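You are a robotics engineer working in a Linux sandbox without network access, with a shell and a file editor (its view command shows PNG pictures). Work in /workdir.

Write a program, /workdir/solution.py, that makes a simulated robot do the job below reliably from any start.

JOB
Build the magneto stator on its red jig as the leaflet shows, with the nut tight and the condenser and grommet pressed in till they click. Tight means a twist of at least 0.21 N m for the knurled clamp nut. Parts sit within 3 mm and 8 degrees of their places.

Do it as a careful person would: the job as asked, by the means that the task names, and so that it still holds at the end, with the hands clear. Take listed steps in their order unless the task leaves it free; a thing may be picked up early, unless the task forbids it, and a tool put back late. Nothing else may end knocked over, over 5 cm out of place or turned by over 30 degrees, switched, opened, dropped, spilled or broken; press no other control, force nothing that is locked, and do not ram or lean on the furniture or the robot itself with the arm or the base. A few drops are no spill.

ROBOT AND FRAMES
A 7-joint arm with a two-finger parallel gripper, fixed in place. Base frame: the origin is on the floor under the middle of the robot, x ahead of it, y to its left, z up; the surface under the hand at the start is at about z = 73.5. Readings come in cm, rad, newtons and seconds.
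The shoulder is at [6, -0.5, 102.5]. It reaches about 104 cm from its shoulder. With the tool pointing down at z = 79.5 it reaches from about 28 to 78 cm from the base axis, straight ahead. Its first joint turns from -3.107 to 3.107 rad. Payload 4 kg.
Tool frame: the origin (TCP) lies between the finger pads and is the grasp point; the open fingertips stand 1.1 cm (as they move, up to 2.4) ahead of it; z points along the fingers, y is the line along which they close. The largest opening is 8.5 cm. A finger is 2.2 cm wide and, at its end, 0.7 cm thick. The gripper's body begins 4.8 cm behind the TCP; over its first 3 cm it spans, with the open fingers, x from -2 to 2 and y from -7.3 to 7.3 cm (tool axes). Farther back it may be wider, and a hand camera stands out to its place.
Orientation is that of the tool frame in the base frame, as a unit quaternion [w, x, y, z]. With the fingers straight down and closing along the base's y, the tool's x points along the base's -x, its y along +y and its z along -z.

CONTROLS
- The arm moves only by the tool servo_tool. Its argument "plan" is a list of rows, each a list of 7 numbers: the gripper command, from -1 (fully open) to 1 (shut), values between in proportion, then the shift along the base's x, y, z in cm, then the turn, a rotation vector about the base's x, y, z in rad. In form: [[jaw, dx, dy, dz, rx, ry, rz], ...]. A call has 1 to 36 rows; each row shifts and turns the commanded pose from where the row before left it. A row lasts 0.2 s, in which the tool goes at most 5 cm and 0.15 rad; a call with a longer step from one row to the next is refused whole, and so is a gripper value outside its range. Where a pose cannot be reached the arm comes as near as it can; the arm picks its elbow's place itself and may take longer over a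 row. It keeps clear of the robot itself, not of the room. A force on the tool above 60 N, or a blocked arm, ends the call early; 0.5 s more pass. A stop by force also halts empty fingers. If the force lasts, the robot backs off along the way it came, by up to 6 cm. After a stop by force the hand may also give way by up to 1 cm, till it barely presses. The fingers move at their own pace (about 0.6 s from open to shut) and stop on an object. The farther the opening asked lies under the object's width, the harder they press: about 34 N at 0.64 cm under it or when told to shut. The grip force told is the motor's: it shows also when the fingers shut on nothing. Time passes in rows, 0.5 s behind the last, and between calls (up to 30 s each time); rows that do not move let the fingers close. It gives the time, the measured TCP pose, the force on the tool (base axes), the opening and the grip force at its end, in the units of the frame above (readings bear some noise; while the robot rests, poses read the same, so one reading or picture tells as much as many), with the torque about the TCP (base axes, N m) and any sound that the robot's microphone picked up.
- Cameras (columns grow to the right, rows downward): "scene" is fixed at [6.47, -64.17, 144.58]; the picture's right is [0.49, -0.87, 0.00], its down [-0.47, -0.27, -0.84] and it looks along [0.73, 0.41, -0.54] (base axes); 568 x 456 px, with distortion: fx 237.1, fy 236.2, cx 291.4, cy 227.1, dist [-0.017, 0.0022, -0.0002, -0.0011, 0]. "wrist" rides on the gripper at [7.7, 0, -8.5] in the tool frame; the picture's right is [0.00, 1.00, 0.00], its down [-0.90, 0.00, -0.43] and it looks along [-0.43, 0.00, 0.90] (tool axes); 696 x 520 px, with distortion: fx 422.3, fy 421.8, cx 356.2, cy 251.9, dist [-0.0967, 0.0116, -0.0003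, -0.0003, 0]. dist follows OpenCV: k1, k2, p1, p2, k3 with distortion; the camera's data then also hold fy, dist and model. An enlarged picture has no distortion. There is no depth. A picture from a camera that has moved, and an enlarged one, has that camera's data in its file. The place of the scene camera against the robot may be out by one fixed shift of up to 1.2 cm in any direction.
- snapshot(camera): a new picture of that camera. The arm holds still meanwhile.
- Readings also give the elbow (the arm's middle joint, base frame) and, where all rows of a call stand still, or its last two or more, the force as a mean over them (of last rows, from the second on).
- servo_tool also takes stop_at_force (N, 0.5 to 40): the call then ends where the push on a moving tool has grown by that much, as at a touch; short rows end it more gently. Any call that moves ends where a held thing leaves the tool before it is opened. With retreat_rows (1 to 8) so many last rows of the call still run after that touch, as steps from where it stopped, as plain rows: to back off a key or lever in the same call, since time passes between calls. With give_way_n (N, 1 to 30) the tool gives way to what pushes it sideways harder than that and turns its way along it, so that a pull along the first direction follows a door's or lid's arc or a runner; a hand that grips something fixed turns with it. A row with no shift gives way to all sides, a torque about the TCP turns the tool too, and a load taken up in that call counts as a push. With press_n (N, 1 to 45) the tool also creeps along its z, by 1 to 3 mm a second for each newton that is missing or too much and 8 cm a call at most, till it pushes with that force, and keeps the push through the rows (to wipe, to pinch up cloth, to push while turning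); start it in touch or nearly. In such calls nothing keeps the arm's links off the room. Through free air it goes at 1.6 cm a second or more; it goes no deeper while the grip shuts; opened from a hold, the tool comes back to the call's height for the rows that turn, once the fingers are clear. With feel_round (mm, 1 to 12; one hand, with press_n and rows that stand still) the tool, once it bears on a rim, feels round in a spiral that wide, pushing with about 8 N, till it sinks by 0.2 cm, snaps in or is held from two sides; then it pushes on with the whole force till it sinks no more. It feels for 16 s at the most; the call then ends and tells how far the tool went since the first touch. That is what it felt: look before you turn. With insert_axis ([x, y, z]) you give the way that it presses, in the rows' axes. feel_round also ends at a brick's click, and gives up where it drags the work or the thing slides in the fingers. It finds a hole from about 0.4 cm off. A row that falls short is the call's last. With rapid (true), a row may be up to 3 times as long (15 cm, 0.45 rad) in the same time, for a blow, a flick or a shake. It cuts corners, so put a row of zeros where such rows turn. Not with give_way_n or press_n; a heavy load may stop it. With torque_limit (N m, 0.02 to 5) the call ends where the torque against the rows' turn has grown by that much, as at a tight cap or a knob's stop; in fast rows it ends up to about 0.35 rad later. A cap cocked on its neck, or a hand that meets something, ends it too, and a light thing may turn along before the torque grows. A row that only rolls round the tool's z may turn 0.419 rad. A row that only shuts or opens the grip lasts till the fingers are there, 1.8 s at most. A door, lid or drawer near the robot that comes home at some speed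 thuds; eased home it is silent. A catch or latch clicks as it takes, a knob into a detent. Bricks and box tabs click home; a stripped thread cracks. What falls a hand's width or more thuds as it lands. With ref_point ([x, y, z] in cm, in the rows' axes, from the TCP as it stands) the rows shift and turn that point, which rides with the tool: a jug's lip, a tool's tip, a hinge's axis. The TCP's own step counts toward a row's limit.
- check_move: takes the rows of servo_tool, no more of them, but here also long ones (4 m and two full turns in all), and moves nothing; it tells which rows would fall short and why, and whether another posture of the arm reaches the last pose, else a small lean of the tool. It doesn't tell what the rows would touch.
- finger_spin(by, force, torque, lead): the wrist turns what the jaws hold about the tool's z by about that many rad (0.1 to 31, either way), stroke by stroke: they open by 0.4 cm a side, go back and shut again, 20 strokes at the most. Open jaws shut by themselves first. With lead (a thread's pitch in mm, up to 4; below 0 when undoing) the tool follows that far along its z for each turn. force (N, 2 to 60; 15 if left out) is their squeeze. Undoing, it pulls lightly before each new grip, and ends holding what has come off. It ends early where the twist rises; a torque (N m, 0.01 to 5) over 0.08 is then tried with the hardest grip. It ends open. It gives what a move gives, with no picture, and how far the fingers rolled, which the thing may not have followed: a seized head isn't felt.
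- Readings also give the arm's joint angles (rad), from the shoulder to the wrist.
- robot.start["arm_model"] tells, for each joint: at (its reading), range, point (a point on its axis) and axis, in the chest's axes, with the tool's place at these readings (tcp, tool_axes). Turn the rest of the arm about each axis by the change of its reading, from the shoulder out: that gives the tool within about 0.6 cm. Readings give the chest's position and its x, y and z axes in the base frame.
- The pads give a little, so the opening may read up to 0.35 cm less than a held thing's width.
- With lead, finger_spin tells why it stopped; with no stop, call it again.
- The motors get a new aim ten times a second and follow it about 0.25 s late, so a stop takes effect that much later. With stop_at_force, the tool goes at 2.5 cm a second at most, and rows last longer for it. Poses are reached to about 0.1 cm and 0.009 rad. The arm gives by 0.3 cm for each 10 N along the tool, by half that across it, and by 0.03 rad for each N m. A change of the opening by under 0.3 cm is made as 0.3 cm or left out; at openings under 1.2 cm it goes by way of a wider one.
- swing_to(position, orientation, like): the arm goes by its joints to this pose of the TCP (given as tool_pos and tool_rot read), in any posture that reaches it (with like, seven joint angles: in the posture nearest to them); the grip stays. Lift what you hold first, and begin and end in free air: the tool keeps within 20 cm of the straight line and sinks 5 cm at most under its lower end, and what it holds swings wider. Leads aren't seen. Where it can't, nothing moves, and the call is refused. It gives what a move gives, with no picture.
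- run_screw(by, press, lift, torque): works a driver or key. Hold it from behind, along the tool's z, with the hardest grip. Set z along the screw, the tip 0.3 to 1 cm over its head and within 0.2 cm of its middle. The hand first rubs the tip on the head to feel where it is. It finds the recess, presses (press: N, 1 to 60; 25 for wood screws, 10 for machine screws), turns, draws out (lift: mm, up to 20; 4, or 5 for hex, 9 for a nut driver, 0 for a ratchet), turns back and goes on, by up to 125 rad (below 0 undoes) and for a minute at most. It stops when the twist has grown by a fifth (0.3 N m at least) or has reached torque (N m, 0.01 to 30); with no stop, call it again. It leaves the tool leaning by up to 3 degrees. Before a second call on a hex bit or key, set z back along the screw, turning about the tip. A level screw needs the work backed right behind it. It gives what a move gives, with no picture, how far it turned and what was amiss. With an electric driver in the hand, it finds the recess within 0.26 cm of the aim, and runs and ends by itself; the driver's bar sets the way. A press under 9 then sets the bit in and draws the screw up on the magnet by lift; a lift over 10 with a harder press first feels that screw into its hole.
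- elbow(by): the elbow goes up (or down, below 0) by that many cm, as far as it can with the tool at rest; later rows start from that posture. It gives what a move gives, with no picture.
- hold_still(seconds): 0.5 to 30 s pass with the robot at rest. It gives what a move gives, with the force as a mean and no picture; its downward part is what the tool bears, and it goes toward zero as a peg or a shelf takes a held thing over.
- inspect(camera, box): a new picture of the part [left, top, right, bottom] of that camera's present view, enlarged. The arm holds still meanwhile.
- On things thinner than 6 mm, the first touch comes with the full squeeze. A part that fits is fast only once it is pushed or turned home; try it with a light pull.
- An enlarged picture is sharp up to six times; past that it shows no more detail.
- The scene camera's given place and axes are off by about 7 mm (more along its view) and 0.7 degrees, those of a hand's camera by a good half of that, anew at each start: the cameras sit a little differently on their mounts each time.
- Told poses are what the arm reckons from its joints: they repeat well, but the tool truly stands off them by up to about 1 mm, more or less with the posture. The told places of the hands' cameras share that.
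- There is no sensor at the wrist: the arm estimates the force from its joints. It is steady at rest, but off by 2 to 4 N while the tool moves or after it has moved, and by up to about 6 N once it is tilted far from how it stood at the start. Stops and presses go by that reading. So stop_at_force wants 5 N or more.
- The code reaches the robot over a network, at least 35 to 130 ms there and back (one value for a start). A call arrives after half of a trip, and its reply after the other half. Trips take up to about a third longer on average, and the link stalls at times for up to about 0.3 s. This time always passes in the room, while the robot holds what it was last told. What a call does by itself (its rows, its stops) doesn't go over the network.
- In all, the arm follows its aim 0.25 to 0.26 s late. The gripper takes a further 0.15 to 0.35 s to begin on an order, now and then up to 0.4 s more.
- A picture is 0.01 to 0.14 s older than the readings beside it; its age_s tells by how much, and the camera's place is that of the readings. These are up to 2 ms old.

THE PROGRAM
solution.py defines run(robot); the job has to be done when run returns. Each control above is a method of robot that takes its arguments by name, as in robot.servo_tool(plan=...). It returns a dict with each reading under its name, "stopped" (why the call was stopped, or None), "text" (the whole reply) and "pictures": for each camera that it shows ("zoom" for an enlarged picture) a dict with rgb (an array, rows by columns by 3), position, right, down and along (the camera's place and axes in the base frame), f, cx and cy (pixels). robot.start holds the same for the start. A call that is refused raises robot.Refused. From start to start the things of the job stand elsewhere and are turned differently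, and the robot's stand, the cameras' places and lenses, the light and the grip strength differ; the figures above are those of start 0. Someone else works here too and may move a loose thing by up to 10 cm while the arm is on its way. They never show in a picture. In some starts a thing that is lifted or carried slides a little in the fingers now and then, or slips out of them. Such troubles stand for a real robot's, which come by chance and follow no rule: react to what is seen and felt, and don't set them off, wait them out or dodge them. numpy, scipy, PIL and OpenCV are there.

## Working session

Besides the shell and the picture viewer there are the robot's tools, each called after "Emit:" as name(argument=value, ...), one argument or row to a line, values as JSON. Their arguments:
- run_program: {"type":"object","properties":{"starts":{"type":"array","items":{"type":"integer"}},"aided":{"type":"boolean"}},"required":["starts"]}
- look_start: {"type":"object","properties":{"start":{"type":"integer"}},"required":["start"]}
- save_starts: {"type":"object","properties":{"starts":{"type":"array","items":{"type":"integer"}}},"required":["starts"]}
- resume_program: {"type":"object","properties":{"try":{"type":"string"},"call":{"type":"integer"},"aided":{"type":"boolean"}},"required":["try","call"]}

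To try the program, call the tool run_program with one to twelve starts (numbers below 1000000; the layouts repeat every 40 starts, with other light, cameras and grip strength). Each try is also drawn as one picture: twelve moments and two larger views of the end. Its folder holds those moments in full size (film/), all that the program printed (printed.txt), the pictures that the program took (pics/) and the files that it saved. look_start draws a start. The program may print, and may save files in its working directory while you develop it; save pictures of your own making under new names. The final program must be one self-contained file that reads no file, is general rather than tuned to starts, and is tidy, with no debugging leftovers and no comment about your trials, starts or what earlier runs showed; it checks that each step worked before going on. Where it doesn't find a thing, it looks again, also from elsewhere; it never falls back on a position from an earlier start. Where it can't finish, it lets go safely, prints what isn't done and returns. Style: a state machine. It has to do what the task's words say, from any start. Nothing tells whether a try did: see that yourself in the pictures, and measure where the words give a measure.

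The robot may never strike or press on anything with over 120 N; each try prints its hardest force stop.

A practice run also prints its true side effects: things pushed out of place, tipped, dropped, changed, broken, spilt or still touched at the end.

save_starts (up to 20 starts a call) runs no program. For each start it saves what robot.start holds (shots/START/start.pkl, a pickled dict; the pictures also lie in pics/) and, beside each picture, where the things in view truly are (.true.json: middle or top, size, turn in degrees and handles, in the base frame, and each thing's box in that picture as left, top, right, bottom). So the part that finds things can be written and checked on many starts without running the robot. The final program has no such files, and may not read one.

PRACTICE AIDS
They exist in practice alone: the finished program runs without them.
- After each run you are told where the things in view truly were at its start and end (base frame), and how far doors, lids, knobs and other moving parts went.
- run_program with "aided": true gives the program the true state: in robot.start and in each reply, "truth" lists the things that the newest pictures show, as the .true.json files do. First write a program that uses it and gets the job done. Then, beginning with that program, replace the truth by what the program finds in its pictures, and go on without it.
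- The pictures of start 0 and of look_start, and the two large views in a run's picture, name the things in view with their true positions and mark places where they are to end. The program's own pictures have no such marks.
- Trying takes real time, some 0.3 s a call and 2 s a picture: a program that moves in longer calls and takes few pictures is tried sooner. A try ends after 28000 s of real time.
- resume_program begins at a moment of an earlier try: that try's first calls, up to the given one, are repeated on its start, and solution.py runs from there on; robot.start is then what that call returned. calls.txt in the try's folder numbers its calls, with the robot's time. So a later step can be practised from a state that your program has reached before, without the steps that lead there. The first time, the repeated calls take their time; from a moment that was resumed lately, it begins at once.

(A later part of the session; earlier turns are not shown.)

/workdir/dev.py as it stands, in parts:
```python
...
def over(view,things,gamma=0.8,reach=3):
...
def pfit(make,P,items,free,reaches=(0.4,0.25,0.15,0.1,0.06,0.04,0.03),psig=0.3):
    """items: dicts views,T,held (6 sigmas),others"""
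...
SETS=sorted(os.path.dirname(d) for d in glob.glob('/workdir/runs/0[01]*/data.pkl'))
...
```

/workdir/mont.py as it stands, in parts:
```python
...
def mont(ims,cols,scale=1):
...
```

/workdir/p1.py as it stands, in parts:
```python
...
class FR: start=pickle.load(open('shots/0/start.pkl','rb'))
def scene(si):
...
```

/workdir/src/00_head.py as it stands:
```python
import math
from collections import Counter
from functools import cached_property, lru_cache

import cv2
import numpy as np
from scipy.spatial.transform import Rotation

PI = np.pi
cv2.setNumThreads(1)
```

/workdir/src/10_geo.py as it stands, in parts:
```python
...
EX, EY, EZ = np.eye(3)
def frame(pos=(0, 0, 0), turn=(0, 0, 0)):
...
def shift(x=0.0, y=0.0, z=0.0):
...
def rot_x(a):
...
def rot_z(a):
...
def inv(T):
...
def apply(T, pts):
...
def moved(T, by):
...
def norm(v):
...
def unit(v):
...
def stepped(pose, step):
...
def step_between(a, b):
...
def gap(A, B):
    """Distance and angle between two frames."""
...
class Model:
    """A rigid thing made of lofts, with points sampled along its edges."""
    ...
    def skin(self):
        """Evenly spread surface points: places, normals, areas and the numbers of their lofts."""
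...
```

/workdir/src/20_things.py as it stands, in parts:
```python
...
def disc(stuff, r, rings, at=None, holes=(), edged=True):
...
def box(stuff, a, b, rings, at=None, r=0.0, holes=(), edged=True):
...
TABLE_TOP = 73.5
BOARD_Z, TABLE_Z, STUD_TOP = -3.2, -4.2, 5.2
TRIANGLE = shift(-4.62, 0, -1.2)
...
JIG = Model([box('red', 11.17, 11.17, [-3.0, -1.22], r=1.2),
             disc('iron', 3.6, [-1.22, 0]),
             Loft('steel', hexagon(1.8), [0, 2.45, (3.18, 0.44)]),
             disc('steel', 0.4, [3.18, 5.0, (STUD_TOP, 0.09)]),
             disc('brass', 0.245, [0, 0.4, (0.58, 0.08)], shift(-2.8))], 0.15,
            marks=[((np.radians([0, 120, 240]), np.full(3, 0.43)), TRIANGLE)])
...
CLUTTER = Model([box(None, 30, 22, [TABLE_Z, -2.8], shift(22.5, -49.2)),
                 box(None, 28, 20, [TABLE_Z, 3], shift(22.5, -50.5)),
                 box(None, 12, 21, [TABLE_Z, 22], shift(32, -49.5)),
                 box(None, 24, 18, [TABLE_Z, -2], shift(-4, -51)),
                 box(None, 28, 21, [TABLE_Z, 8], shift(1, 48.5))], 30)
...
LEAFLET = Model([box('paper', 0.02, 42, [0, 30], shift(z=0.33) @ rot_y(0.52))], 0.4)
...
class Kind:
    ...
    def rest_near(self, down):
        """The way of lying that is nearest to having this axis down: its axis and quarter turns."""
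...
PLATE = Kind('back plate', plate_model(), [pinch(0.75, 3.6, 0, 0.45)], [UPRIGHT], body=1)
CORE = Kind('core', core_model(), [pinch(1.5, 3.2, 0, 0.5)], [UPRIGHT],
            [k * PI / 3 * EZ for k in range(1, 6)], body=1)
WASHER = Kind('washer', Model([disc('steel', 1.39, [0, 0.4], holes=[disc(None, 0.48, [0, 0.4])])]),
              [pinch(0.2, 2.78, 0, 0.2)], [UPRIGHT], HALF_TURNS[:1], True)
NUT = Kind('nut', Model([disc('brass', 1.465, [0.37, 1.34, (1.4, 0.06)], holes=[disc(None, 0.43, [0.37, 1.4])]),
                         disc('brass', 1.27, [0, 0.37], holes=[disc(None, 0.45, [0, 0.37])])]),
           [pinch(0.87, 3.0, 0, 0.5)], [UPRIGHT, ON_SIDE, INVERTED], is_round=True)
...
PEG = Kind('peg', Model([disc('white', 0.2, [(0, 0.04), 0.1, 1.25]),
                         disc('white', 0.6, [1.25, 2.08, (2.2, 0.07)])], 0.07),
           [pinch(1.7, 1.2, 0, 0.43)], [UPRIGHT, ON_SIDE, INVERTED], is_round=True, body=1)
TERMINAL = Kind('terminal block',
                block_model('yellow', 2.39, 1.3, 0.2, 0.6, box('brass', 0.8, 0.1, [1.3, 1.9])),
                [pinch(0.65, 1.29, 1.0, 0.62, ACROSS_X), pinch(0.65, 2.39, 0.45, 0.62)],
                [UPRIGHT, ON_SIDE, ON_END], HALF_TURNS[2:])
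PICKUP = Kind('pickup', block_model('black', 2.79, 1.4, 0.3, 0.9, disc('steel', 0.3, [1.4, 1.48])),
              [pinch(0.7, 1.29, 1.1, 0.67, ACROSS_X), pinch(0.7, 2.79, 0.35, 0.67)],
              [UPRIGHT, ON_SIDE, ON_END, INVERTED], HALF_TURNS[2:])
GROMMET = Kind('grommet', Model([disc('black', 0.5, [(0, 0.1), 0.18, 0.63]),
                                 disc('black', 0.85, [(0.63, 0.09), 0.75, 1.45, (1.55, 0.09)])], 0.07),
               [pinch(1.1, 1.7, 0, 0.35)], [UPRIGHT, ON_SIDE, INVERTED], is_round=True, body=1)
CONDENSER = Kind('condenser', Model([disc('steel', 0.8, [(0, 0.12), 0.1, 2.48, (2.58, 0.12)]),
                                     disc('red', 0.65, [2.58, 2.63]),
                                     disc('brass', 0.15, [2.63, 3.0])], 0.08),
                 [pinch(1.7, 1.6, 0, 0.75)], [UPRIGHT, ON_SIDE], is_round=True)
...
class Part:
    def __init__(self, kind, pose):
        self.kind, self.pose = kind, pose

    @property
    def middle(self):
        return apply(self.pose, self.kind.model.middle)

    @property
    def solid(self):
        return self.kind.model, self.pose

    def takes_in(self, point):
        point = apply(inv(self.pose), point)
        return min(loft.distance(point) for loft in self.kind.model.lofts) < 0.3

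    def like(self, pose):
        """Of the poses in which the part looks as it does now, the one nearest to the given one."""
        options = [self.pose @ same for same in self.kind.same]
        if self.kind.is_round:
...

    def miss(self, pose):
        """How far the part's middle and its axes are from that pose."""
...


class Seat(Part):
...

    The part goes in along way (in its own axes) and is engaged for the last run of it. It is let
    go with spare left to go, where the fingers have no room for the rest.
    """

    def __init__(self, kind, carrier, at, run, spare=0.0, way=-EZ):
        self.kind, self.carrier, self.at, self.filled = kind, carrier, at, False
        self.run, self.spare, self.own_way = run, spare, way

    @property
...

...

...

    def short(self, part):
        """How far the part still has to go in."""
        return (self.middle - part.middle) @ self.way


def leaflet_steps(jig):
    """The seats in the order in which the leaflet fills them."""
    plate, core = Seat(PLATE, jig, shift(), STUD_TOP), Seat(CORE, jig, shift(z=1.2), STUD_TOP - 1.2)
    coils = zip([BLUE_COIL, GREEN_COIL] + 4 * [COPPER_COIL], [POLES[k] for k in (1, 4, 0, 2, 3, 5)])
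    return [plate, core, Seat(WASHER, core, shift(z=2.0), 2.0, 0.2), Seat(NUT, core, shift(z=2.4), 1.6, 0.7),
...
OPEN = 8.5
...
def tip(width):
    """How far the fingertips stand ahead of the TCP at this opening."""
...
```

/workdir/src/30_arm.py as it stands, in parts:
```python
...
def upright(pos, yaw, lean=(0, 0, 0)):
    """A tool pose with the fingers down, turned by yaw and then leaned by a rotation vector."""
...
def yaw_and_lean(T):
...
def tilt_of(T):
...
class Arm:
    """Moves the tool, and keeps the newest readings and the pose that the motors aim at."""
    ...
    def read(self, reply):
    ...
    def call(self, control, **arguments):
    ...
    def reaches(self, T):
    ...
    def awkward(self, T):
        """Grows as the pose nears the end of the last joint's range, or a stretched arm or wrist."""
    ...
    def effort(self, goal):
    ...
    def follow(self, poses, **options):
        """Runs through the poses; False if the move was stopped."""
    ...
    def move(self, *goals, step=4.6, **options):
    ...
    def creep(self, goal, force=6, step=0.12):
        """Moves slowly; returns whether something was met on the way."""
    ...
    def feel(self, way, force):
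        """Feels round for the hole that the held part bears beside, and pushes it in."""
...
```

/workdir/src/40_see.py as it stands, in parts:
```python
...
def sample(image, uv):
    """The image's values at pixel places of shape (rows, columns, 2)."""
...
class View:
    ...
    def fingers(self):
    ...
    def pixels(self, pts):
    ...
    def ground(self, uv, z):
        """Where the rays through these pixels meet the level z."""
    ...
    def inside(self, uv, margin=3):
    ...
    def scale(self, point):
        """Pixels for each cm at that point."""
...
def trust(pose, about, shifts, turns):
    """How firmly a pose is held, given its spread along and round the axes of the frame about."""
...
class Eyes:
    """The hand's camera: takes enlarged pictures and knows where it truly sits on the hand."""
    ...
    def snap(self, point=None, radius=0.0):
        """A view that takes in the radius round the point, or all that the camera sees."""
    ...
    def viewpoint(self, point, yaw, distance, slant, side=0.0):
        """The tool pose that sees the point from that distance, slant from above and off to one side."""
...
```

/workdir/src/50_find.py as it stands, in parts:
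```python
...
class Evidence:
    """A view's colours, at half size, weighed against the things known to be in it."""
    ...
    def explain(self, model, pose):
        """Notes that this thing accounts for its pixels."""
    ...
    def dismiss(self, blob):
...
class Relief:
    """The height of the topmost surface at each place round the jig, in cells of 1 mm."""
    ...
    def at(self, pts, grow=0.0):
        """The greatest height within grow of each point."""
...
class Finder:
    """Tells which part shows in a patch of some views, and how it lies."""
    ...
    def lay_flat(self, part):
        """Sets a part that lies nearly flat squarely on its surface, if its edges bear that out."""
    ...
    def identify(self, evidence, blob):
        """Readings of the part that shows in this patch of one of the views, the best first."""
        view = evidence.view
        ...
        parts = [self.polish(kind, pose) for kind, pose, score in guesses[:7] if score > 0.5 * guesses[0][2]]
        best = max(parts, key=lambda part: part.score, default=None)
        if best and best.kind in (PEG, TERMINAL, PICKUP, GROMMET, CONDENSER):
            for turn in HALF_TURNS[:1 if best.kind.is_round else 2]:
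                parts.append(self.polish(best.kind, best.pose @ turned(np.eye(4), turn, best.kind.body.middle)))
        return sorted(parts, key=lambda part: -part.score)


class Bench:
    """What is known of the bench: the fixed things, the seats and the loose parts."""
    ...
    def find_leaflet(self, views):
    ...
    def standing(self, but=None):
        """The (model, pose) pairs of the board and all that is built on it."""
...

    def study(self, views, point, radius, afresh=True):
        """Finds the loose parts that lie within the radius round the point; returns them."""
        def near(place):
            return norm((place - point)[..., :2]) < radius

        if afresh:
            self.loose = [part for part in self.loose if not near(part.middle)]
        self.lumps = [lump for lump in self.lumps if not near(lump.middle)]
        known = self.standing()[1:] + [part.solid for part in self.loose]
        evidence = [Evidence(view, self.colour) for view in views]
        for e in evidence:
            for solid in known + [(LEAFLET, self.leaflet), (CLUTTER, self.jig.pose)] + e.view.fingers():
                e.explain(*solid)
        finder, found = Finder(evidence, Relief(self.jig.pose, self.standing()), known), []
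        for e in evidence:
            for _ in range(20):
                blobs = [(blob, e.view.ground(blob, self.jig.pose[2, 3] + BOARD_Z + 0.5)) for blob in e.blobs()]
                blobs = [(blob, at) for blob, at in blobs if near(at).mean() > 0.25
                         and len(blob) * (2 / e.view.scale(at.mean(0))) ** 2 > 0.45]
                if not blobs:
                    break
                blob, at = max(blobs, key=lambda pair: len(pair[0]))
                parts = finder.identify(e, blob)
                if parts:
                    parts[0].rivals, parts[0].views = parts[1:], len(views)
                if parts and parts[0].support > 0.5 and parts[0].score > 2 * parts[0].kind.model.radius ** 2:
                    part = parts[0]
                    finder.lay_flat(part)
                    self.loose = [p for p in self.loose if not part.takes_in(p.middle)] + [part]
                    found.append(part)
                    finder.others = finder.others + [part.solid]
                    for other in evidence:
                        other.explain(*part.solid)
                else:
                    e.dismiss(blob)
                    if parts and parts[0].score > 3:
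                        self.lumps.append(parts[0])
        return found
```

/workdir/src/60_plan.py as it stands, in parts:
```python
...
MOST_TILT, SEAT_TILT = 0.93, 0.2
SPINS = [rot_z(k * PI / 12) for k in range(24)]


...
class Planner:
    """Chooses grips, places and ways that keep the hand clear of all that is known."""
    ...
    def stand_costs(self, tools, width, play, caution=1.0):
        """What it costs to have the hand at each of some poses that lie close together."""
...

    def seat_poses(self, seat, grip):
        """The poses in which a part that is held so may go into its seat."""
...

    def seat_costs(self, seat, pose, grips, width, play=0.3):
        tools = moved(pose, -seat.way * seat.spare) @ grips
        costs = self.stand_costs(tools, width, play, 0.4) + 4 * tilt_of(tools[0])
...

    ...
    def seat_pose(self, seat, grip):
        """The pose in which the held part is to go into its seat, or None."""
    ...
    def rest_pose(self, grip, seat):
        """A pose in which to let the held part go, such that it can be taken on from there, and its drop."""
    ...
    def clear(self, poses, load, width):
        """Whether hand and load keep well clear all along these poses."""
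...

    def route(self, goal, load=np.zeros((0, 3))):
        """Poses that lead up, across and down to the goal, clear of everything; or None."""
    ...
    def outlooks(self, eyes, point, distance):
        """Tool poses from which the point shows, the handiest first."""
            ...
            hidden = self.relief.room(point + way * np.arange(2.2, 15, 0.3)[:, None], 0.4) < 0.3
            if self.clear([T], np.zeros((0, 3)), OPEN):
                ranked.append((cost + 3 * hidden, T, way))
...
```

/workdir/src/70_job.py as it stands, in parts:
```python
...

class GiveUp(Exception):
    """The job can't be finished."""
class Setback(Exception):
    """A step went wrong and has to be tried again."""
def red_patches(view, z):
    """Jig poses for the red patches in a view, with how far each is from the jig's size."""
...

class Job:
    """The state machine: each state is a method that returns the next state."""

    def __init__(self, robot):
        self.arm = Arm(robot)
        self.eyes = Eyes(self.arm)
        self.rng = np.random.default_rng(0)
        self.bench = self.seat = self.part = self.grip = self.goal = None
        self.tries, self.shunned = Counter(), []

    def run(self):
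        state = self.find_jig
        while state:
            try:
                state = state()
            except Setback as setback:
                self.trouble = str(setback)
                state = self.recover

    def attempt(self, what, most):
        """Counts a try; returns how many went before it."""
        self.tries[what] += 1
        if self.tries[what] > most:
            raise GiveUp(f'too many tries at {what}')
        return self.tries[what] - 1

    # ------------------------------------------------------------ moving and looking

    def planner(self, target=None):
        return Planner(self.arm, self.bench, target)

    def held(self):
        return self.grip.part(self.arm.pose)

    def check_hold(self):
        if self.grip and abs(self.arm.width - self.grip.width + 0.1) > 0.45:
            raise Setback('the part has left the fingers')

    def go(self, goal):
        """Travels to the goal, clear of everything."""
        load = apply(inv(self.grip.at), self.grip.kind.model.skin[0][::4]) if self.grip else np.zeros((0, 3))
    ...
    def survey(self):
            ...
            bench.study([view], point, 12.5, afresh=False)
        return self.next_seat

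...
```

```bash
cd /workdir && python3 - <<'E'
s=open('src/50_find.py').read()
a=s.index("    def study(self")
s=s[:a]+'''    def study(self, views, point, radius, afresh=True):
        """Finds the loose parts that lie within the radius round the point; returns them."""
        def near(places):
            x, y, _ = np.moveaxis(apply(inv(self.leaflet), places), -1, 0)
            return (norm((places - point)[..., :2]) < radius) & ((x < 1) | (abs(y) > 23))

        if afresh:
            self.loose = [part for part in self.loose if not near(part.middle)]
        self.lumps = [lump for lump in self.lumps if not near(lump.middle)]
        known = self.standing()[1:] + [part.solid for part in self.loose]
        evidence = [Evidence(view, self.colour) for view in views]
        for e in evidence:
            for solid in known + [(LEAFLET, self.leaflet), (CLUTTER, self.jig.pose)] + e.view.fingers():
                e.explain(*solid)
        finder, found = Finder(evidence, Relief(self.jig.pose, self.standing()), known), []
        for e in evidence:
            for _ in range(20):
                blobs = [(blob, e.view.ground(blob, self.jig.pose[2, 3] + BOARD_Z + 0.5)) for blob in e.blobs()]
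                blobs = [blob for blob, at in blobs if near(at).mean() > 0.25
                         and len(blob) * (2 / e.view.scale(at.mean(0))) ** 2 > 0.45]
                if not blobs:
                    break
                blob = max(blobs, key=len)
                part = finder.identify(e, blob)
                if part and part.support > 0.5 and part.score > 2 * part.kind.model.radius ** 2:
                    finder.lay_flat(part)
                    self.loose = [p for p in self.loose if not part.takes_in(p.middle)] + [part]
                    found.append(part)
                    finder.others = finder.others + [part.solid]
                    for other in evidence:
                        other.explain(*part.solid)
                else:
                    e.dismiss(blob)
                    if part and part.score > 3:
                        self.lumps.append(part)
        return found

    def seated(self, views, seat):
        """The part as it shows in its seat or on the way into it, or None."""
        model, others = seat.kind.model, self.standing(seat)[2:]
        along = abs(seat.own_way)
        best = None
        for short in np.arange(0, seat.run, 0.5):
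            pose = moved(seat.pose, -seat.way * short)
            held = trust(pose, pose @ frame(model.middle), 0.05 + 0.2 * along, (0.025, 0.025, 0.03))
            fit = Fit(views, model, pose, 0.4, others, held)
            best = fit if best is None or fit.support > best.support + 0.05 else best
            if best.support > 0.8:
                break
        part = Part(seat.kind, best.pose)
        aside, askew = part.miss(moved(seat.pose, -seat.way * seat.short(part)))
        return part if best.support > 0.55 and aside < 0.25 and askew < 0.12 else None
'''
s=s.replace('''"""Readings of the part that shows in this patch of one of the views, the best first."""''','''"""The part that shows in this patch of one of the views, with the kinds it might also be."""''')
s=s.replace("""        best = max(parts, key=lambda part: part.score, default=None)
        if best and best.kind in (PEG, TERMINAL, PICKUP, GROMMET, CONDENSER):
""","""        if not parts:
            return None
        best = max(parts, key=lambda part: part.score)
        if best.kind in (NUT, PEG, TERMINAL, PICKUP, GROMMET, CONDENSER):
""")
s=s.replace("""        return sorted(parts, key=lambda part: -part.score)
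""","""        best = max(parts, key=lambda part: part.score)
        best.rivals, best.views = {guess[0] for guess in guesses}, len(self.views)
        return best
""")
open('src/50_find.py','w').write(s)

s=open('src/20_things.py').read()
s=s.replace("""    @property
    def solid(self):""","""    @property
    def flips(self):
        \"\"\"The quarter turns that it takes to set the part upright.\"\"\"
        return self.kind.rest_near(-self.pose[2, :3])[1]

    @property
    def solid(self):""")
s=s.replace("""        return (self.middle - part.middle) @ self.way
""","""        return (self.middle - part.middle) @ self.way

    def engages(self, part):
        \"\"\"Whether the part is somewhere on its way in.\"\"\"
        short = self.short(part)
        return short < self.run + 0.3 and norm(part.middle - self.middle + short * self.way) < 0.8
""")
open('src/20_things.py','w').write(s)

s=open('src/70_job.py').read()
a=s.index("class Job:")
s=s[:a]+'''class Job:
    """The state machine: each state is a method that returns the next state."""

    def __init__(self, robot):
        self.arm = Arm(robot)
        self.eyes = Eyes(self.arm)
        self.rng = np.random.default_rng(0)
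        self.bench = self.overview = self.seat = self.part = self.grip = self.goal = self.lost_at = None
        self.tries, self.shunned, self.cramped, self.trouble = Counter(), [], [], ''
        self.reviewed = False

    def run(self):
        state = self.find_jig
        while state:
            try:
                state = state()
            except (Setback, self.arm.robot.Refused) as setback:
                self.trouble, state = str(setback), self.recover
            except GiveUp as reason:
                self.trouble, state = str(reason), self.give_up

    def attempt(self, what, most):
        """Counts a try for the present seat; returns how many went before it."""
        self.tries[self.seat, what] += 1
        if self.tries[self.seat, what] > most:
            raise GiveUp(f'too many tries at {what}')
        return self.tries[self.seat, what] - 1

    # ------------------------------------------------------------ moving and looking

    def planner(self, target=None):
        return Planner(self.arm, self.bench, target)

    def held(self):
        return self.grip.part(self.arm.pose)

    def holds(self):
        return self.grip and abs(self.arm.width - self.grip.width + 0.1) < 0.45

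    def check_hold(self):
        if self.grip and not self.holds():
            raise Setback('the part has left the fingers')

    def let_go(self, play=0.45):
        self.part, width, self.grip = self.held(), self.grip.width, None
        self.arm.grip(width + 2 * play)

    def go(self, goal):
        """Travels to the goal, clear of everything."""
        load = apply(inv(self.grip.at), self.grip.kind.model.skin[0][::4]) if self.grip else NOTHING
        poses = self.planner().route(goal, load)
        if poses is None:
            raise Setback('no free way')
        self.arm.follow(poses)
        self.check_hold()
        off, askew = gap(self.arm.pose, goal)
        if self.arm.stopped or off > 0.4 or askew > 0.06:
            raise Setback('the arm did not arrive')

    def rise(self, height):
        self.arm.move(moved(self.arm.aim, EZ * height), step=2.5)

    def withdraw(self):
        """Draws the held part out of its seat, if it is in there, and lifts it clear."""
        if self.seat.engages(self.held()):
            out = self.seat.run + 0.5 - self.seat.short(self.held())
            if self.arm.creep(moved(self.arm.aim, -self.seat.way * out), 25, 0.3):
                self.check_hold()
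                return False
        self.arm.move(moved(self.arm.aim, 3 * EZ), step=1.0)
        self.check_hold()
        return True

    def look(self, point, radius, count=2, distance=24, whim=0.0):
        """Views of the point from several sides; whim makes the choice of sides less regular."""
        self.arm.asked, views, planner = OPEN, [], self.planner()
        for _ in range(count):
            options = planner.outlooks(self.eyes, point, distance)
            costs = [cost + whim * self.rng.random() +
                     sum(12 * max(0.5 - norm(way - unit(v.eye - point)), 0) for v in views)
                     for cost, _, way in options]
            goal = next((options[k][1] for k in np.argsort(costs)[:12] if planner.route(options[k][1])), None)
            if goal is not None:
                self.go(goal)
                views.append(self.eyes.snap(point, radius))
        return views

    def refit_carrier(self, views, carrier, others):
        """Draws the part that carries a seat onto the views."""
        held = trust(carrier.pose, carrier.pose, (0.06, 0.06, 0.01), (0.001, 0.001, 0.015))
        fit = Fit(views, carrier.kind.model, carrier.pose, 0.3, others + self.bench.standing(carrier)[2:], held)
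        if fit.seen > 8 * len(views) and fit.support > 0.5:
            carrier.pose = fit.pose

    def refit_grip(self, view):
        """Measures how the held part sits in the fingers, where it may have slid."""
        view.width, part = self.grip.width, self.grip.part(view.tool)
        model, about = part.kind.model, moved(view.tool, part.middle - view.tool[:3, 3])
        swing = 1 / max(1, model.radius / 2)
        firm = Fit([view], model, part.pose, 0.3, (),
                   trust(part.pose, about, (0.12, 0.04, 0.05), (0.02, 0.06 * swing, 0.02)))
        slid = Fit([view], model, part.pose, 0.9, (),
                   trust(part.pose, about, (0.4, 0.05, 0.4), (0.04, 0.3 * swing, 0.05)))
        fit = slid if slid.support > firm.support + 0.1 else firm
        if fit.support > 0.55:
            self.grip.at = inv(fit.pose) @ view.tool
        return fit.support > 0.55

    # ------------------------------------------------------------ getting to know the bench

    def find_jig(self):
        n = self.attempt('finding the jig', 9)
        bearing = (0, -0.6, 0.6)[n % 3] + 0.25 * (n // 3)
        point = np.r_[(self.arm.shoulder + apply(rot_z(bearing), (55 - 5 * (n // 3), 0, 0)))[:2], TABLE_TOP]
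        self.arm.asked = OPEN
        self.arm.move(self.eyes.viewpoint(point, bearing + 0.2, 46, 0.3))
        self.overview = self.eyes.snap()
        miss, self.goal = min(red_patches(self.overview, TABLE_TOP + 3), key=lambda p: p[0], default=(9, None))
        return self.calibrate if miss < 3 + n // 3 else self.find_jig

    def calibrate(self):
        jig, arm, eyes, views = self.goal, self.arm, self.eyes, []
        point = jig[:3, 3]
        bearing = np.arctan2(*(point - arm.shoulder)[1::-1])
        for yaw, slant, side in ((0.2, 0.15, -0.24), (0.2, 0.55, 0.24), (1.7, 0.45, 0),
                                 (3.3, 0.15, 0.24), (3.3, 0.4, -0.24)):
            arm.move(eyes.viewpoint(point, bearing + yaw, 25.5, slant, side))
            views.append(eyes.snap(point, 7.5))
        held = trust(jig, jig, 1, (0.01, 0.01, 0.2))
        poses = [Fit(views, JIG, jig @ rot_z(k * PI / 2), 1.5, held=held).pose for k in range(4)]
        jig = max(poses, key=lambda pose: sum(
            np.log(sample(v.smooth, v.pixels(apply(pose @ TRIANGLE, [[[0, 0, 0]]])))[0, 0, 1] + 20) for v in views))
        arm.move(eyes.viewpoint(apply(jig, (-16, 0, TABLE_Z)), bearing + 1.7, 30, 0.1))
        finger_views = []
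        for width in (5.0, 2.0):
            arm.grip(width)
            finger_views.append(eyes.snap(apply(arm.pose, (0, 0, 0.5)), 3.0))
        jig = eyes.calibrate(views, finger_views, jig)
        if Fit(views, JIG, jig, 0.05, held=trust(jig, jig, 0.002, 0.0005)).support < 0.75:
            return self.find_jig
        self.bench = Bench(jig, views)
        return self.survey

    def survey(self):
        """Looks over the whole bench, cell by cell; farther out from the third time on."""
        n, bench, seen = self.attempt('searching the bench', 4), self.bench, []
        xs, ys = ((-15, 1, 17), (27, 9, -9, -27)) if n < 2 else ((-30, -13, 4, 20), range(45, -46, -18))
        for row, y in enumerate(ys):
            for x in xs[::-1 if row % 2 else 1]:
                point = apply(bench.jig.pose, (x, y, BOARD_Z))
                seen += [(view, point) for view in self.look(point, 11.5, 1, 36, n + bool(self.seat))]
        if not self.seat:
            bench.find_leaflet([self.overview] + [v for v, point in seen if apply(inv(bench.leaflet), point)[0] > -9])
        bench.loose = []
        for view, point in seen:
            bench.study([view], point, 12.5, afresh=False)
        return self.choose if self.seat else self.next_seat

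    # ------------------------------------------------------------ getting a part

    def next_seat(self):
        seats = self.bench.seats
        self.seat = next((seat for seat in seats if not seat.filled), None)
        self.shunned, self.cramped, self.lost_at = [], [], None
        if not self.reviewed and self.seat in (None, next((s for s in seats if s.kind is PEG), None)):
            return self.review
        if not self.seat:
            return self.finish
        return self.check if self.seat.tried else self.choose

    def choose(self):
        """Settles on the loose part to fetch next."""
        def merit(part):
            return (min(part.score / part.kind.model.radius ** 2, 5.5) + 0.5 * part.flips -
                    0.01 * norm(part.middle - self.arm.pose[:3, 3]) -
                    2 * sum(norm(part.middle - place) < 1 for place in self.cramped))

        right = [part for part in self.bench.loose if part.kind is self.seat.kind]
        if self.lost_at is not None or not right:
            return self.search
        self.part = max(right, key=merit)
        return self.locate

    def search(self):
        """Looks for a missing part: round where it was last, among doubtful finds, then everywhere."""
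        self.attempt('finding it', 30)
        bench, point, self.lost_at = self.bench, self.lost_at, None
        if point is not None:
            point[2] = bench.jig.pose[2, 3] + BOARD_Z
            bench.study(self.look(point, 13, 1, 38, 1), point, 14)
            return self.choose
        wanted = Counter(seat.kind for seat in bench.seats if not seat.filled)
        found = Counter(part.kind for part in bench.loose)
        doubtful = [part for part in bench.loose + bench.lumps if part.views < 2 and self.seat.kind in part.rivals
                    and (part in bench.lumps or found[part.kind] > wanted[part.kind])]
        if not doubtful:
            return self.survey
        part = min(doubtful, key=lambda part: part.score / part.kind.model.radius ** 2)
        part.views = 2
        bench.study(self.look(part.middle, part.kind.model.radius + 3.5), part.middle, part.kind.model.radius + 2)
        return self.choose

    def locate(self):
        """Takes a close look at the chosen part and at what lies round it."""
        n = self.attempt('looking at it', 60)
        kind, point, radius = self.part.kind, self.part.middle, self.part.kind.model.radius + 3
        views = self.look(point, radius + 0.5, 2, 22 + radius * 0.6, min(n / 4, 2))
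        found = [part for part in self.bench.study(views, point, radius - 1) if part.kind is kind]
        if not found:
            self.lost_at = point
            return self.choose
        self.part = min(found, key=lambda part: norm(part.middle - point))
        return self.pick if norm(self.part.middle - point) < 2 else self.locate

    def pick(self):
        self.attempt('picking it up', 24)
        arm, part = self.arm, self.part
        choice = self.planner(part).pick(part, self.seat if part.kind is self.seat.kind else None, self.shunned)
        if not choice:
            return self.make_room
        grip, play = choice
        tool = part.pose @ grip.at
        up = unit(EZ - tool[2, 1] * tool[:3, 1])
        self.shunned.append(tool)
        arm.asked = grip.width + 2 * play
        self.go(moved(tool, 3.2 * up))
        view = self.eyes.snap(part.middle, part.kind.model.radius + 0.8)
        held = trust(part.pose, frame(part.middle), (0.08, 0.08, 0.01), (0.004, 0.004, 0.04))
        fit = Fit([view], part.kind.model, part.pose, 0.3, self.bench.standing()[1:], held)
        if fit.support < 0.5 or Part(part.kind, fit.pose).miss(part.pose)[0] > 0.35:
            return self.locate
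        part.pose = Part(part.kind, fit.pose).like(part.pose)
        tool = part.pose @ grip.at
        arm.move(moved(tool, 2.2 * up))
        arm.creep(tool, 7, 0.3)
        if gap(arm.pose, tool)[0] > 0.25:
            raise Setback('the fingers met something')
        grip.at = stepped(grip.at, step_between(tool, arm.pose) * (1, 0, 1, 0, 1, 0))
        arm.grip(0)
        self.grip = grip
        self.bench.loose.remove(part)
        self.check_hold()
        if not self.withdraw():
            return self.insert
        self.shunned.pop()
        return self.carry

    def make_room(self):
        """Turns to another part of the kind, or to a neighbour that is in the fingers' way."""
        n, part = self.attempt('making room to grip it', 12), self.part
        self.cramped.append(part.middle)
        near = [other for other in self.bench.loose if other is not part and
                norm(other.middle - part.middle) < other.kind.model.radius + part.kind.model.radius + 1 + n]
        near = [other for other in near if all(norm(other.middle - place) > 1 for place in self.cramped)]
        if not near or part.kind is not self.seat.kind:
            return self.choose
        self.part = min(near, key=lambda other: norm(other.middle - part.middle) - other.kind.model.radius)
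        return self.locate

    def carry(self):
        """Takes the held part over its seat if it can go in as it is held."""
        self.attempt('carrying it', 24)
        seat = self.seat
        self.goal = self.planner().seat_pose(seat, self.grip) if self.grip.kind is seat.kind else None
        if self.goal is None:
            return self.set_down
        above = EZ * (2.6 if seat.kind in COILS else 1.2) - seat.way * (seat.run + 0.3)
        self.go(moved(self.goal, above) @ self.grip.at)
        return self.align

    def set_down(self):
        """Puts the held part on a free spot, as near to upright as the grip allows."""
        arm, grip = self.arm, self.grip
        rest = self.planner().rest_pose(grip, self.seat if grip.kind is self.seat.kind else None)
        if not rest:
            raise Setback('no free spot')
        pose, drop = rest
        self.go(moved(pose, 2 * EZ) @ grip.at)
        self.refit_grip(self.eyes.snap(self.held().middle, grip.kind.model.radius + 0.9))
        pose = Part(grip.kind, pose).like(self.held().pose)
        arm.move(moved(pose, 0.7 * EZ) @ grip.at)
        arm.creep(moved(pose, EZ * (0 if drop > 0.2 else -0.4)) @ grip.at, 5, 0.08)
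        self.check_hold()
        self.let_go()
        self.rise(4)
        part = self.part
        part.score, part.views, part.rivals = np.inf, 1, set()
        self.bench.loose.append(part)
        return self.locate if part.kind is self.seat.kind else self.choose

    # ------------------------------------------------------------ building it in

    def align(self):
        """Brings the held part to the mouth of its seat, by views that show them both."""
        arm, seat, grip = self.arm, self.seat, self.grip
        for n in range(4):
            view = self.eyes.snap(self.held().middle - EZ * (n == 0), max(grip.kind.model.radius, 3.2) + 0.5)
            if not self.refit_grip(view):
                self.withdraw()
                return self.set_down
            self.refit_carrier([view], seat.carrier, [grip.part(view.tool).solid])
            self.goal = Part(seat.kind, seat.pose).like(self.held().pose)
            tool = moved(self.goal, -seat.way * (seat.run + 0.3)) @ grip.at
            off, askew = gap(arm.aim, tool)
            if n == 0:
                if self.planner().seat_costs(seat, self.goal, grip.at[None], grip.width, 0, 0.15) == np.inf:
                    self.rise(2)
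                    return self.carry if self.attempt('finding room for the fingers', 9) % 2 == 0 else self.set_down
                arm.move(moved(tool, EZ * (arm.aim[2, 3] - tool[2, 3])))
            touched = arm.creep(tool, 7, 0.4)
            self.check_hold()
            if touched:
                raise Setback('the part met something')
            if off < 0.12 and askew < 0.03:
                break
        return self.insert

    def insert(self):
        arm, seat = self.arm, self.seat
        n = self.attempt('fitting it', 8)
        self.goal = Part(seat.kind, seat.pose).like(self.held().pose)
        end = moved(self.goal, seat.way * (0.25 * (not seat.spare or seat.kind is NUT) - seat.spare)) @ self.grip.at
        enough = min(seat.spare + 0.45, seat.run - 0.25)
        arm.creep(end, 7, 0.1)
        self.check_hold()
        if seat.short(self.held()) > enough:
            arm.feel(seat.way, 10)
            self.check_hold()
            if seat.kind in COILS and seat.short(self.held()) < seat.spare:
                arm.move(moved(arm.aim, seat.way * (seat.short(self.held()) - seat.spare)), step=0.4)
        if seat.short(self.held()) > enough and self.withdraw():
            return self.set_down if n % 3 == 2 else self.carry
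        seat.tried = True
        if seat.kind is NUT:
            return self.tighten
        if seat.kind in CLICKERS:
            self.push(seat.way, 28)
        self.let_go(0.3)
        if seat.kind in COILS:
            arm.move(moved(arm.aim, -seat.way * 2.3), step=1.2)
            return self.push_coil
        self.rise(5)
        return self.check

    def push(self, way, force):
        """Pushes on till the force has grown by that much, and notes a click."""
        clicks = self.arm.clicks
        self.arm.creep(moved(self.arm.aim, way * (0.4 + 0.035 * force)), force, 0.12)
        self.seat.locked |= self.arm.clicks > clicks

    def push_coil(self):
        """Pushes the coil home with a finger on either side of its pole."""
        arm, seat = self.arm, self.seat
        n = self.attempt('pushing it home', 5)
        yaw, arm.asked = np.arctan2(seat.way[1], seat.way[0]), 1.95
        home = seat.middle - seat.way * 1.85 + EZ * (tip(arm.asked) - 0.25)
        start = self.planner().handiest([upright(home - seat.way * (seat.run - 0.6), yaw + a) for a in (0, PI)])
        self.go(moved(start, 2.5 * EZ))
        if arm.creep(start, 7, 0.5):
            raise Setback('the fingers met something')
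        arm.creep(moved(start, seat.way * seat.run), 7 + 3 * n, 0.15)
        arm.move(moved(arm.aim, -seat.way * 0.5))
        self.rise(5)
        return self.check

    def press(self):
        """Pushes the part down into its seat with the fingertips."""
        arm, seat = self.arm, self.seat
        n = self.attempt('pressing it in', 4)
        arm.asked = 0
        top = apply(self.part.pose, seat.kind.model.corners)[:, 2].max() + tip(0)
        tool = self.planner().handiest([upright((*seat.middle[:2], top), yaw) for yaw in np.arange(12) * PI / 6])
        self.go(moved(tool, EZ))
        arm.creep(moved(tool, -0.5 * EZ), 6, 0.12)
        self.push(-EZ, 40 if seat.kind in CLICKERS else 8 + 6 * n)
        self.rise(5)
        return self.check

    def tighten(self):
        """Spins the nut down till it takes the twist, and once more to be sure of it."""
        arm, seat, stops = self.arm, self.seat, 0
        self.grip, arm.asked = None, NUT.pinches[0][1] + 1.4
        lowest = seat.middle[2] - 0.35 + tip(NUT.pinches[0][1])
        for _ in range(8):
            arm.call('finger_spin', by=31, force=20, torque=NUT_TWIST, lead=1.25)
            stops = stops + 1 if 'twist' in str(arm.stopped) else 0
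            if stops == 2:
                break
            arm.move(upright((*seat.middle[:2], max(lowest, arm.pose[2, 3] - 0.35)), yaw_and_lean(arm.pose)[0]))
        seat.locked = stops == 2
        self.rise(5)
        return self.check

    def check(self):
        """Looks whether the part sits in its seat, and if not, what it needs."""
        seat, bench = self.seat, self.bench
        n = self.attempt('checking it', 16)
        for whim in (min(n, 2), 3, 3):
            views = self.look(seat.middle, max(seat.kind.model.radius, 3.5) + 0.5, 2, 24, whim)
            self.refit_carrier(views, seat.carrier, [seat.solid])
            self.part = bench.seated(views, seat)
            if self.part:
                break
        else:
            seat.tried, self.lost_at = False, seat.middle
            return self.choose
        if seat.short(self.part) < 0.22 and (seat.locked or seat.kind not in (NUT, *CLICKERS)):
            if seat.kind.is_wide:
                seat.pose = moved(self.part.pose, seat.way * seat.short(self.part))
            seat.filled, self.reviewed = True, False
            return self.next_seat
        if seat.kind in COILS:
            return self.push_coil
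        if seat.kind not in (PLATE, CORE, WASHER, NUT):
            return self.press
        self.part.score, self.part.views, self.part.rivals = np.inf, 2, set()
        bench.loose.append(self.part)
        seat.tried = False
        return self.pick

    def review(self):
        """Looks the stator over from all round: what no longer sits right is checked again."""
        self.attempt('looking the stator over', 5)
        bench = self.bench
        views = self.look(bench.jig.pose[:3, 3] + 2 * EZ, 8.5, 3, 27)
        for seat in bench.seats:
            if seat.filled and not seat.kind.is_wide and seat.kind is not WASHER:
                part = bench.seated(views, seat)
                seat.filled = bool(part) and seat.short(part) < 0.25
        self.reviewed = True
        return self.recheck if self.tries[self.seat, 'looking the stator over'] < 4 else self.next_seat

    # ------------------------------------------------------------ setbacks and endings

    def recover(self):
        self.attempt(f'getting on after "{self.trouble}"', 10)
        if self.holds():
            return self.carry if self.withdraw() else self.insert
        if self.grip:
            self.lost_at, self.grip = self.held().middle, None
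        self.rise(4)
        if not self.seat:
            return self.find_jig if not self.bench else self.next_seat if self.bench.loose else self.survey
        return self.check if self.seat.tried else self.choose

    def give_up(self):
        with suppress(Setback, self.arm.robot.Refused):
            if self.holds() and self.withdraw():
                self.set_down()
        with suppress(self.arm.robot.Refused):
            if self.holds():
                self.arm.creep(moved(self.arm.aim, -20 * EZ), 6, 0.3)
                self.let_go()
            self.rise(8)
        left = [seat.kind.name for seat in self.bench.seats if not seat.filled] if self.bench else ['everything']
        print(f'Stopped: {self.trouble}. Not done: {", ".join(left) or "the last check"}.')

    def finish(self):
        self.rise(5)
        print('The stator is built.')


def run(robot):
    Job(robot).run()
'''
s=s.replace("return self.recheck if self.tries[self.seat, 'looking the stator over'] < 4 else self.next_seat","return self.next_seat")
s=s.replace("class GiveUp(Exception):","NUT_TWIST = 0.35\nCLICKERS = GROMMET, CONDENSER\n\n\nclass GiveUp(Exception):")
open('src/70_job.py','w').write(s)

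s=open('src/20_things.py').read()
s=s.replace("""    go with spare left to go, where the fingers have no room for the rest.
""","""    go with spare left to go, where the fingers have no room for the rest. A seat is tried once
    its part has been put in, locked once that has clicked or is tight, and filled once it is checked.
""")
s=s.replace("""        self.kind, self.carrier, self.at, self.filled = kind, carrier, at, False
""","""        self.kind, self.carrier, self.at = kind, carrier, at
        self.tried = self.locked = self.filled = False
""")
open('src/20_things.py','w').write(s)

s=open('src/00_head.py').read()
s=s.replace("from functools","from contextlib import suppress\nfrom functools"); open('src/00_head.py','w').write(s)

s=open('src/60_plan.py').read()
s=s.replace("SPINS = [rot_z(k * PI / 12) for k in range(24)]","SPINS = [rot_z(k * PI / 12) for k in range(24)]\nNOTHING = np.zeros((0, 3))")
s=s.replace("load=np.zeros((0, 3))","load=NOTHING").replace("self.clear([T], np.zeros((0, 3)), OPEN)","self.clear([T], NOTHING, OPEN)")
s=s.replace("def seat_costs(self, seat, pose, grips, width, play=0.3):\n        tools = moved(pose, -seat.way * seat.spare) @ grips","def seat_costs(self, seat, pose, grips, width, play=0.3, leeway=0.0):\n        pose = moved(pose, EZ * leeway)\n        tools = moved(pose, -seat.way * seat.spare) @ grips")
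s=s.replace("""    def seat_poses(self""","""    def handiest(self, tools):
        \"\"\"Of some poses for the empty hand, the one that is the easiest to take.\"\"\"
        return min(tools, key=lambda T: min(self.stand_costs(T[None], self.arm.asked, 0)[0], 9) +
                   20 * (not self.arm.reaches(T)) + 0.2 * self.arm.effort(T) + 0.3 * self.arm.awkward(T))

    def seat_poses(self""")
open('src/60_plan.py','w').write(s)
E
cat > p2.py <<'E'
from p1 import *
# lying peg on each of the six seats
for si in map(int,sys.argv[1:]):
    B=scene(si); arm=Arm(FR); B.loose=[]
    for s in B.seats[:10]: s.filled=True
    out=[]
    for k,seat in enumerate(B.seats[10:16]):
        T=B.jig.pose@shift(-10,12,BOARD_Z+0.6)@rot_z(k*1.1+si)@rot_x(PI/2)@shift(z=-1.7); p=Part(PEG,T); B.loose=[p]
        t0=time.time(); r=Planner(arm,B,p).pick(p,seat); B.loose=[]
        if not r: out.append('NOPLAN'); continue
        g=r[0]; s=Planner(arm,B).seat_pose(seat,g); o=apply(inv(g.at),(0,0,1.7))
        out.append('%.0f>%s u%.1f d%.1f %.0fs'%(np.degrees(tilt_of(T@g.at)),'rest' if s is None else '%.0f%s'%(np.degrees(tilt_of(s@g.at)),'hi' if (s@g.at)[2,0]>0 else 'lo'),o[0],tip(1.2)-o[2],time.time()-t0)); seat.filled=True
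    print(si,' | '.join(out))
E
python3 p2.py 0 1 2 3 4
```

```text
0 40>rest u0.6 d0.1 1s | 40>50lo u-0.6 d-0.1 1s | 40>50hi u0.6 d0.1 0s | 50>40lo u-0.6 d0.0 1s | 0>rest u0.0 d0.2 1s | 0>rest u0.0 d0.2 0s
1 0>rest u0.0 d0.2 0s | 0>rest u-0.0 d0.2 0s | 45>45lo u-0.6 d0.1 1s | 0>rest u0.0 d0.2 1s | 0>rest u0.0 d0.2 0s | 0>rest u0.0 d0.2 1s
2 40>rest u0.6 d0.1 1s | 50>40lo u-0.6 d0.0 1s | 5>rest u0.0 d0.2 1s | 5>rest u0.0 d0.2 0s | 40>50lo u-0.6 d0.1 1s | 5>rest u0.0 d0.2 1s
3 45>rest u-0.6 d-0.0 1s | 50>40lo u-0.9 d0.1 1s | 0>rest u0.0 d0.2 0s | 40>50hi u0.6 d0.0 1s | 0>rest u0.0 d0.2 1s | 0>rest u0.0 d0.2 0s
4 50>rest u-0.8 d0.4 1s | 0>rest u0.0 d0.2 0s | 40>50hi u0.6 d0.0 1s | 0>rest u0.0 d0.2 1s | 0>rest u0.0 d0.2 0s | 50>40lo u-0.6 d0.1 1s
```

```bash
cd /workdir && cat > n7.py <<'E'
from dev import *
def rack(P):
    holes=[disc(None,P['r'],[-2.8,P['z']],shift(P['hx'],P['y0']-P['p']*k)) for k in range(6)]
    return Model([box('beech',P['a'],P['b'],[P['z0'],P['z']],shift(P['x'],P['y']),holes=holes)],0.1)
for sets in (SETS[:7],SETS[7:]):
    items=[]
    for d in sets:
        D=load(d); c=apply(D['jig'],(5,-20,-2))
        vs=[v for v in D['close']+D['sur'] if v.inside(v.pixels(apply(D['jig'],[(5,-11-3.6*k,-1.7) for k in range(6)]))).sum()>=2]
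        items.append(dict(views=vs[:6],T=D['jig'],held=[.01,.01,.01,.0003,.0003,.0003]))
    P=dict(r=.3,z=-1.7,z0=-3.2,hx=5,y0=-11,p=3.6,a=2.2,b=20.2,x=5,y=-20)
    P=pfit(rack,P,items,list(P),reaches=(0.3,0.2,0.12,0.08,0.06))
ims=[]
for it in items[:4]:
    v=it['views'][0]; ims.append(over(v,[(rack(P),it['T'])]))
cv2.imwrite('v/a.png',mont(ims,2,.8))
E
python3 n7.py
```

```text
support 0.95 {'r': 0.242, 'z': -1.601, 'z0': -3.145, 'hx': 4.993, 'y0': -10.968, 'p': 3.609, 'a': 2.171, 'b': 20.135, 'x': 4.981, 'y': -19.997}
support 0.94 {'r': 0.247, 'z': -1.588, 'z0': -3.166, 'hx': 4.959, 'y0': -10.997, 'p': 3.6, 'a': 2.158, 'b': 20.151, 'x': 4.947, 'y': -20.007}
```

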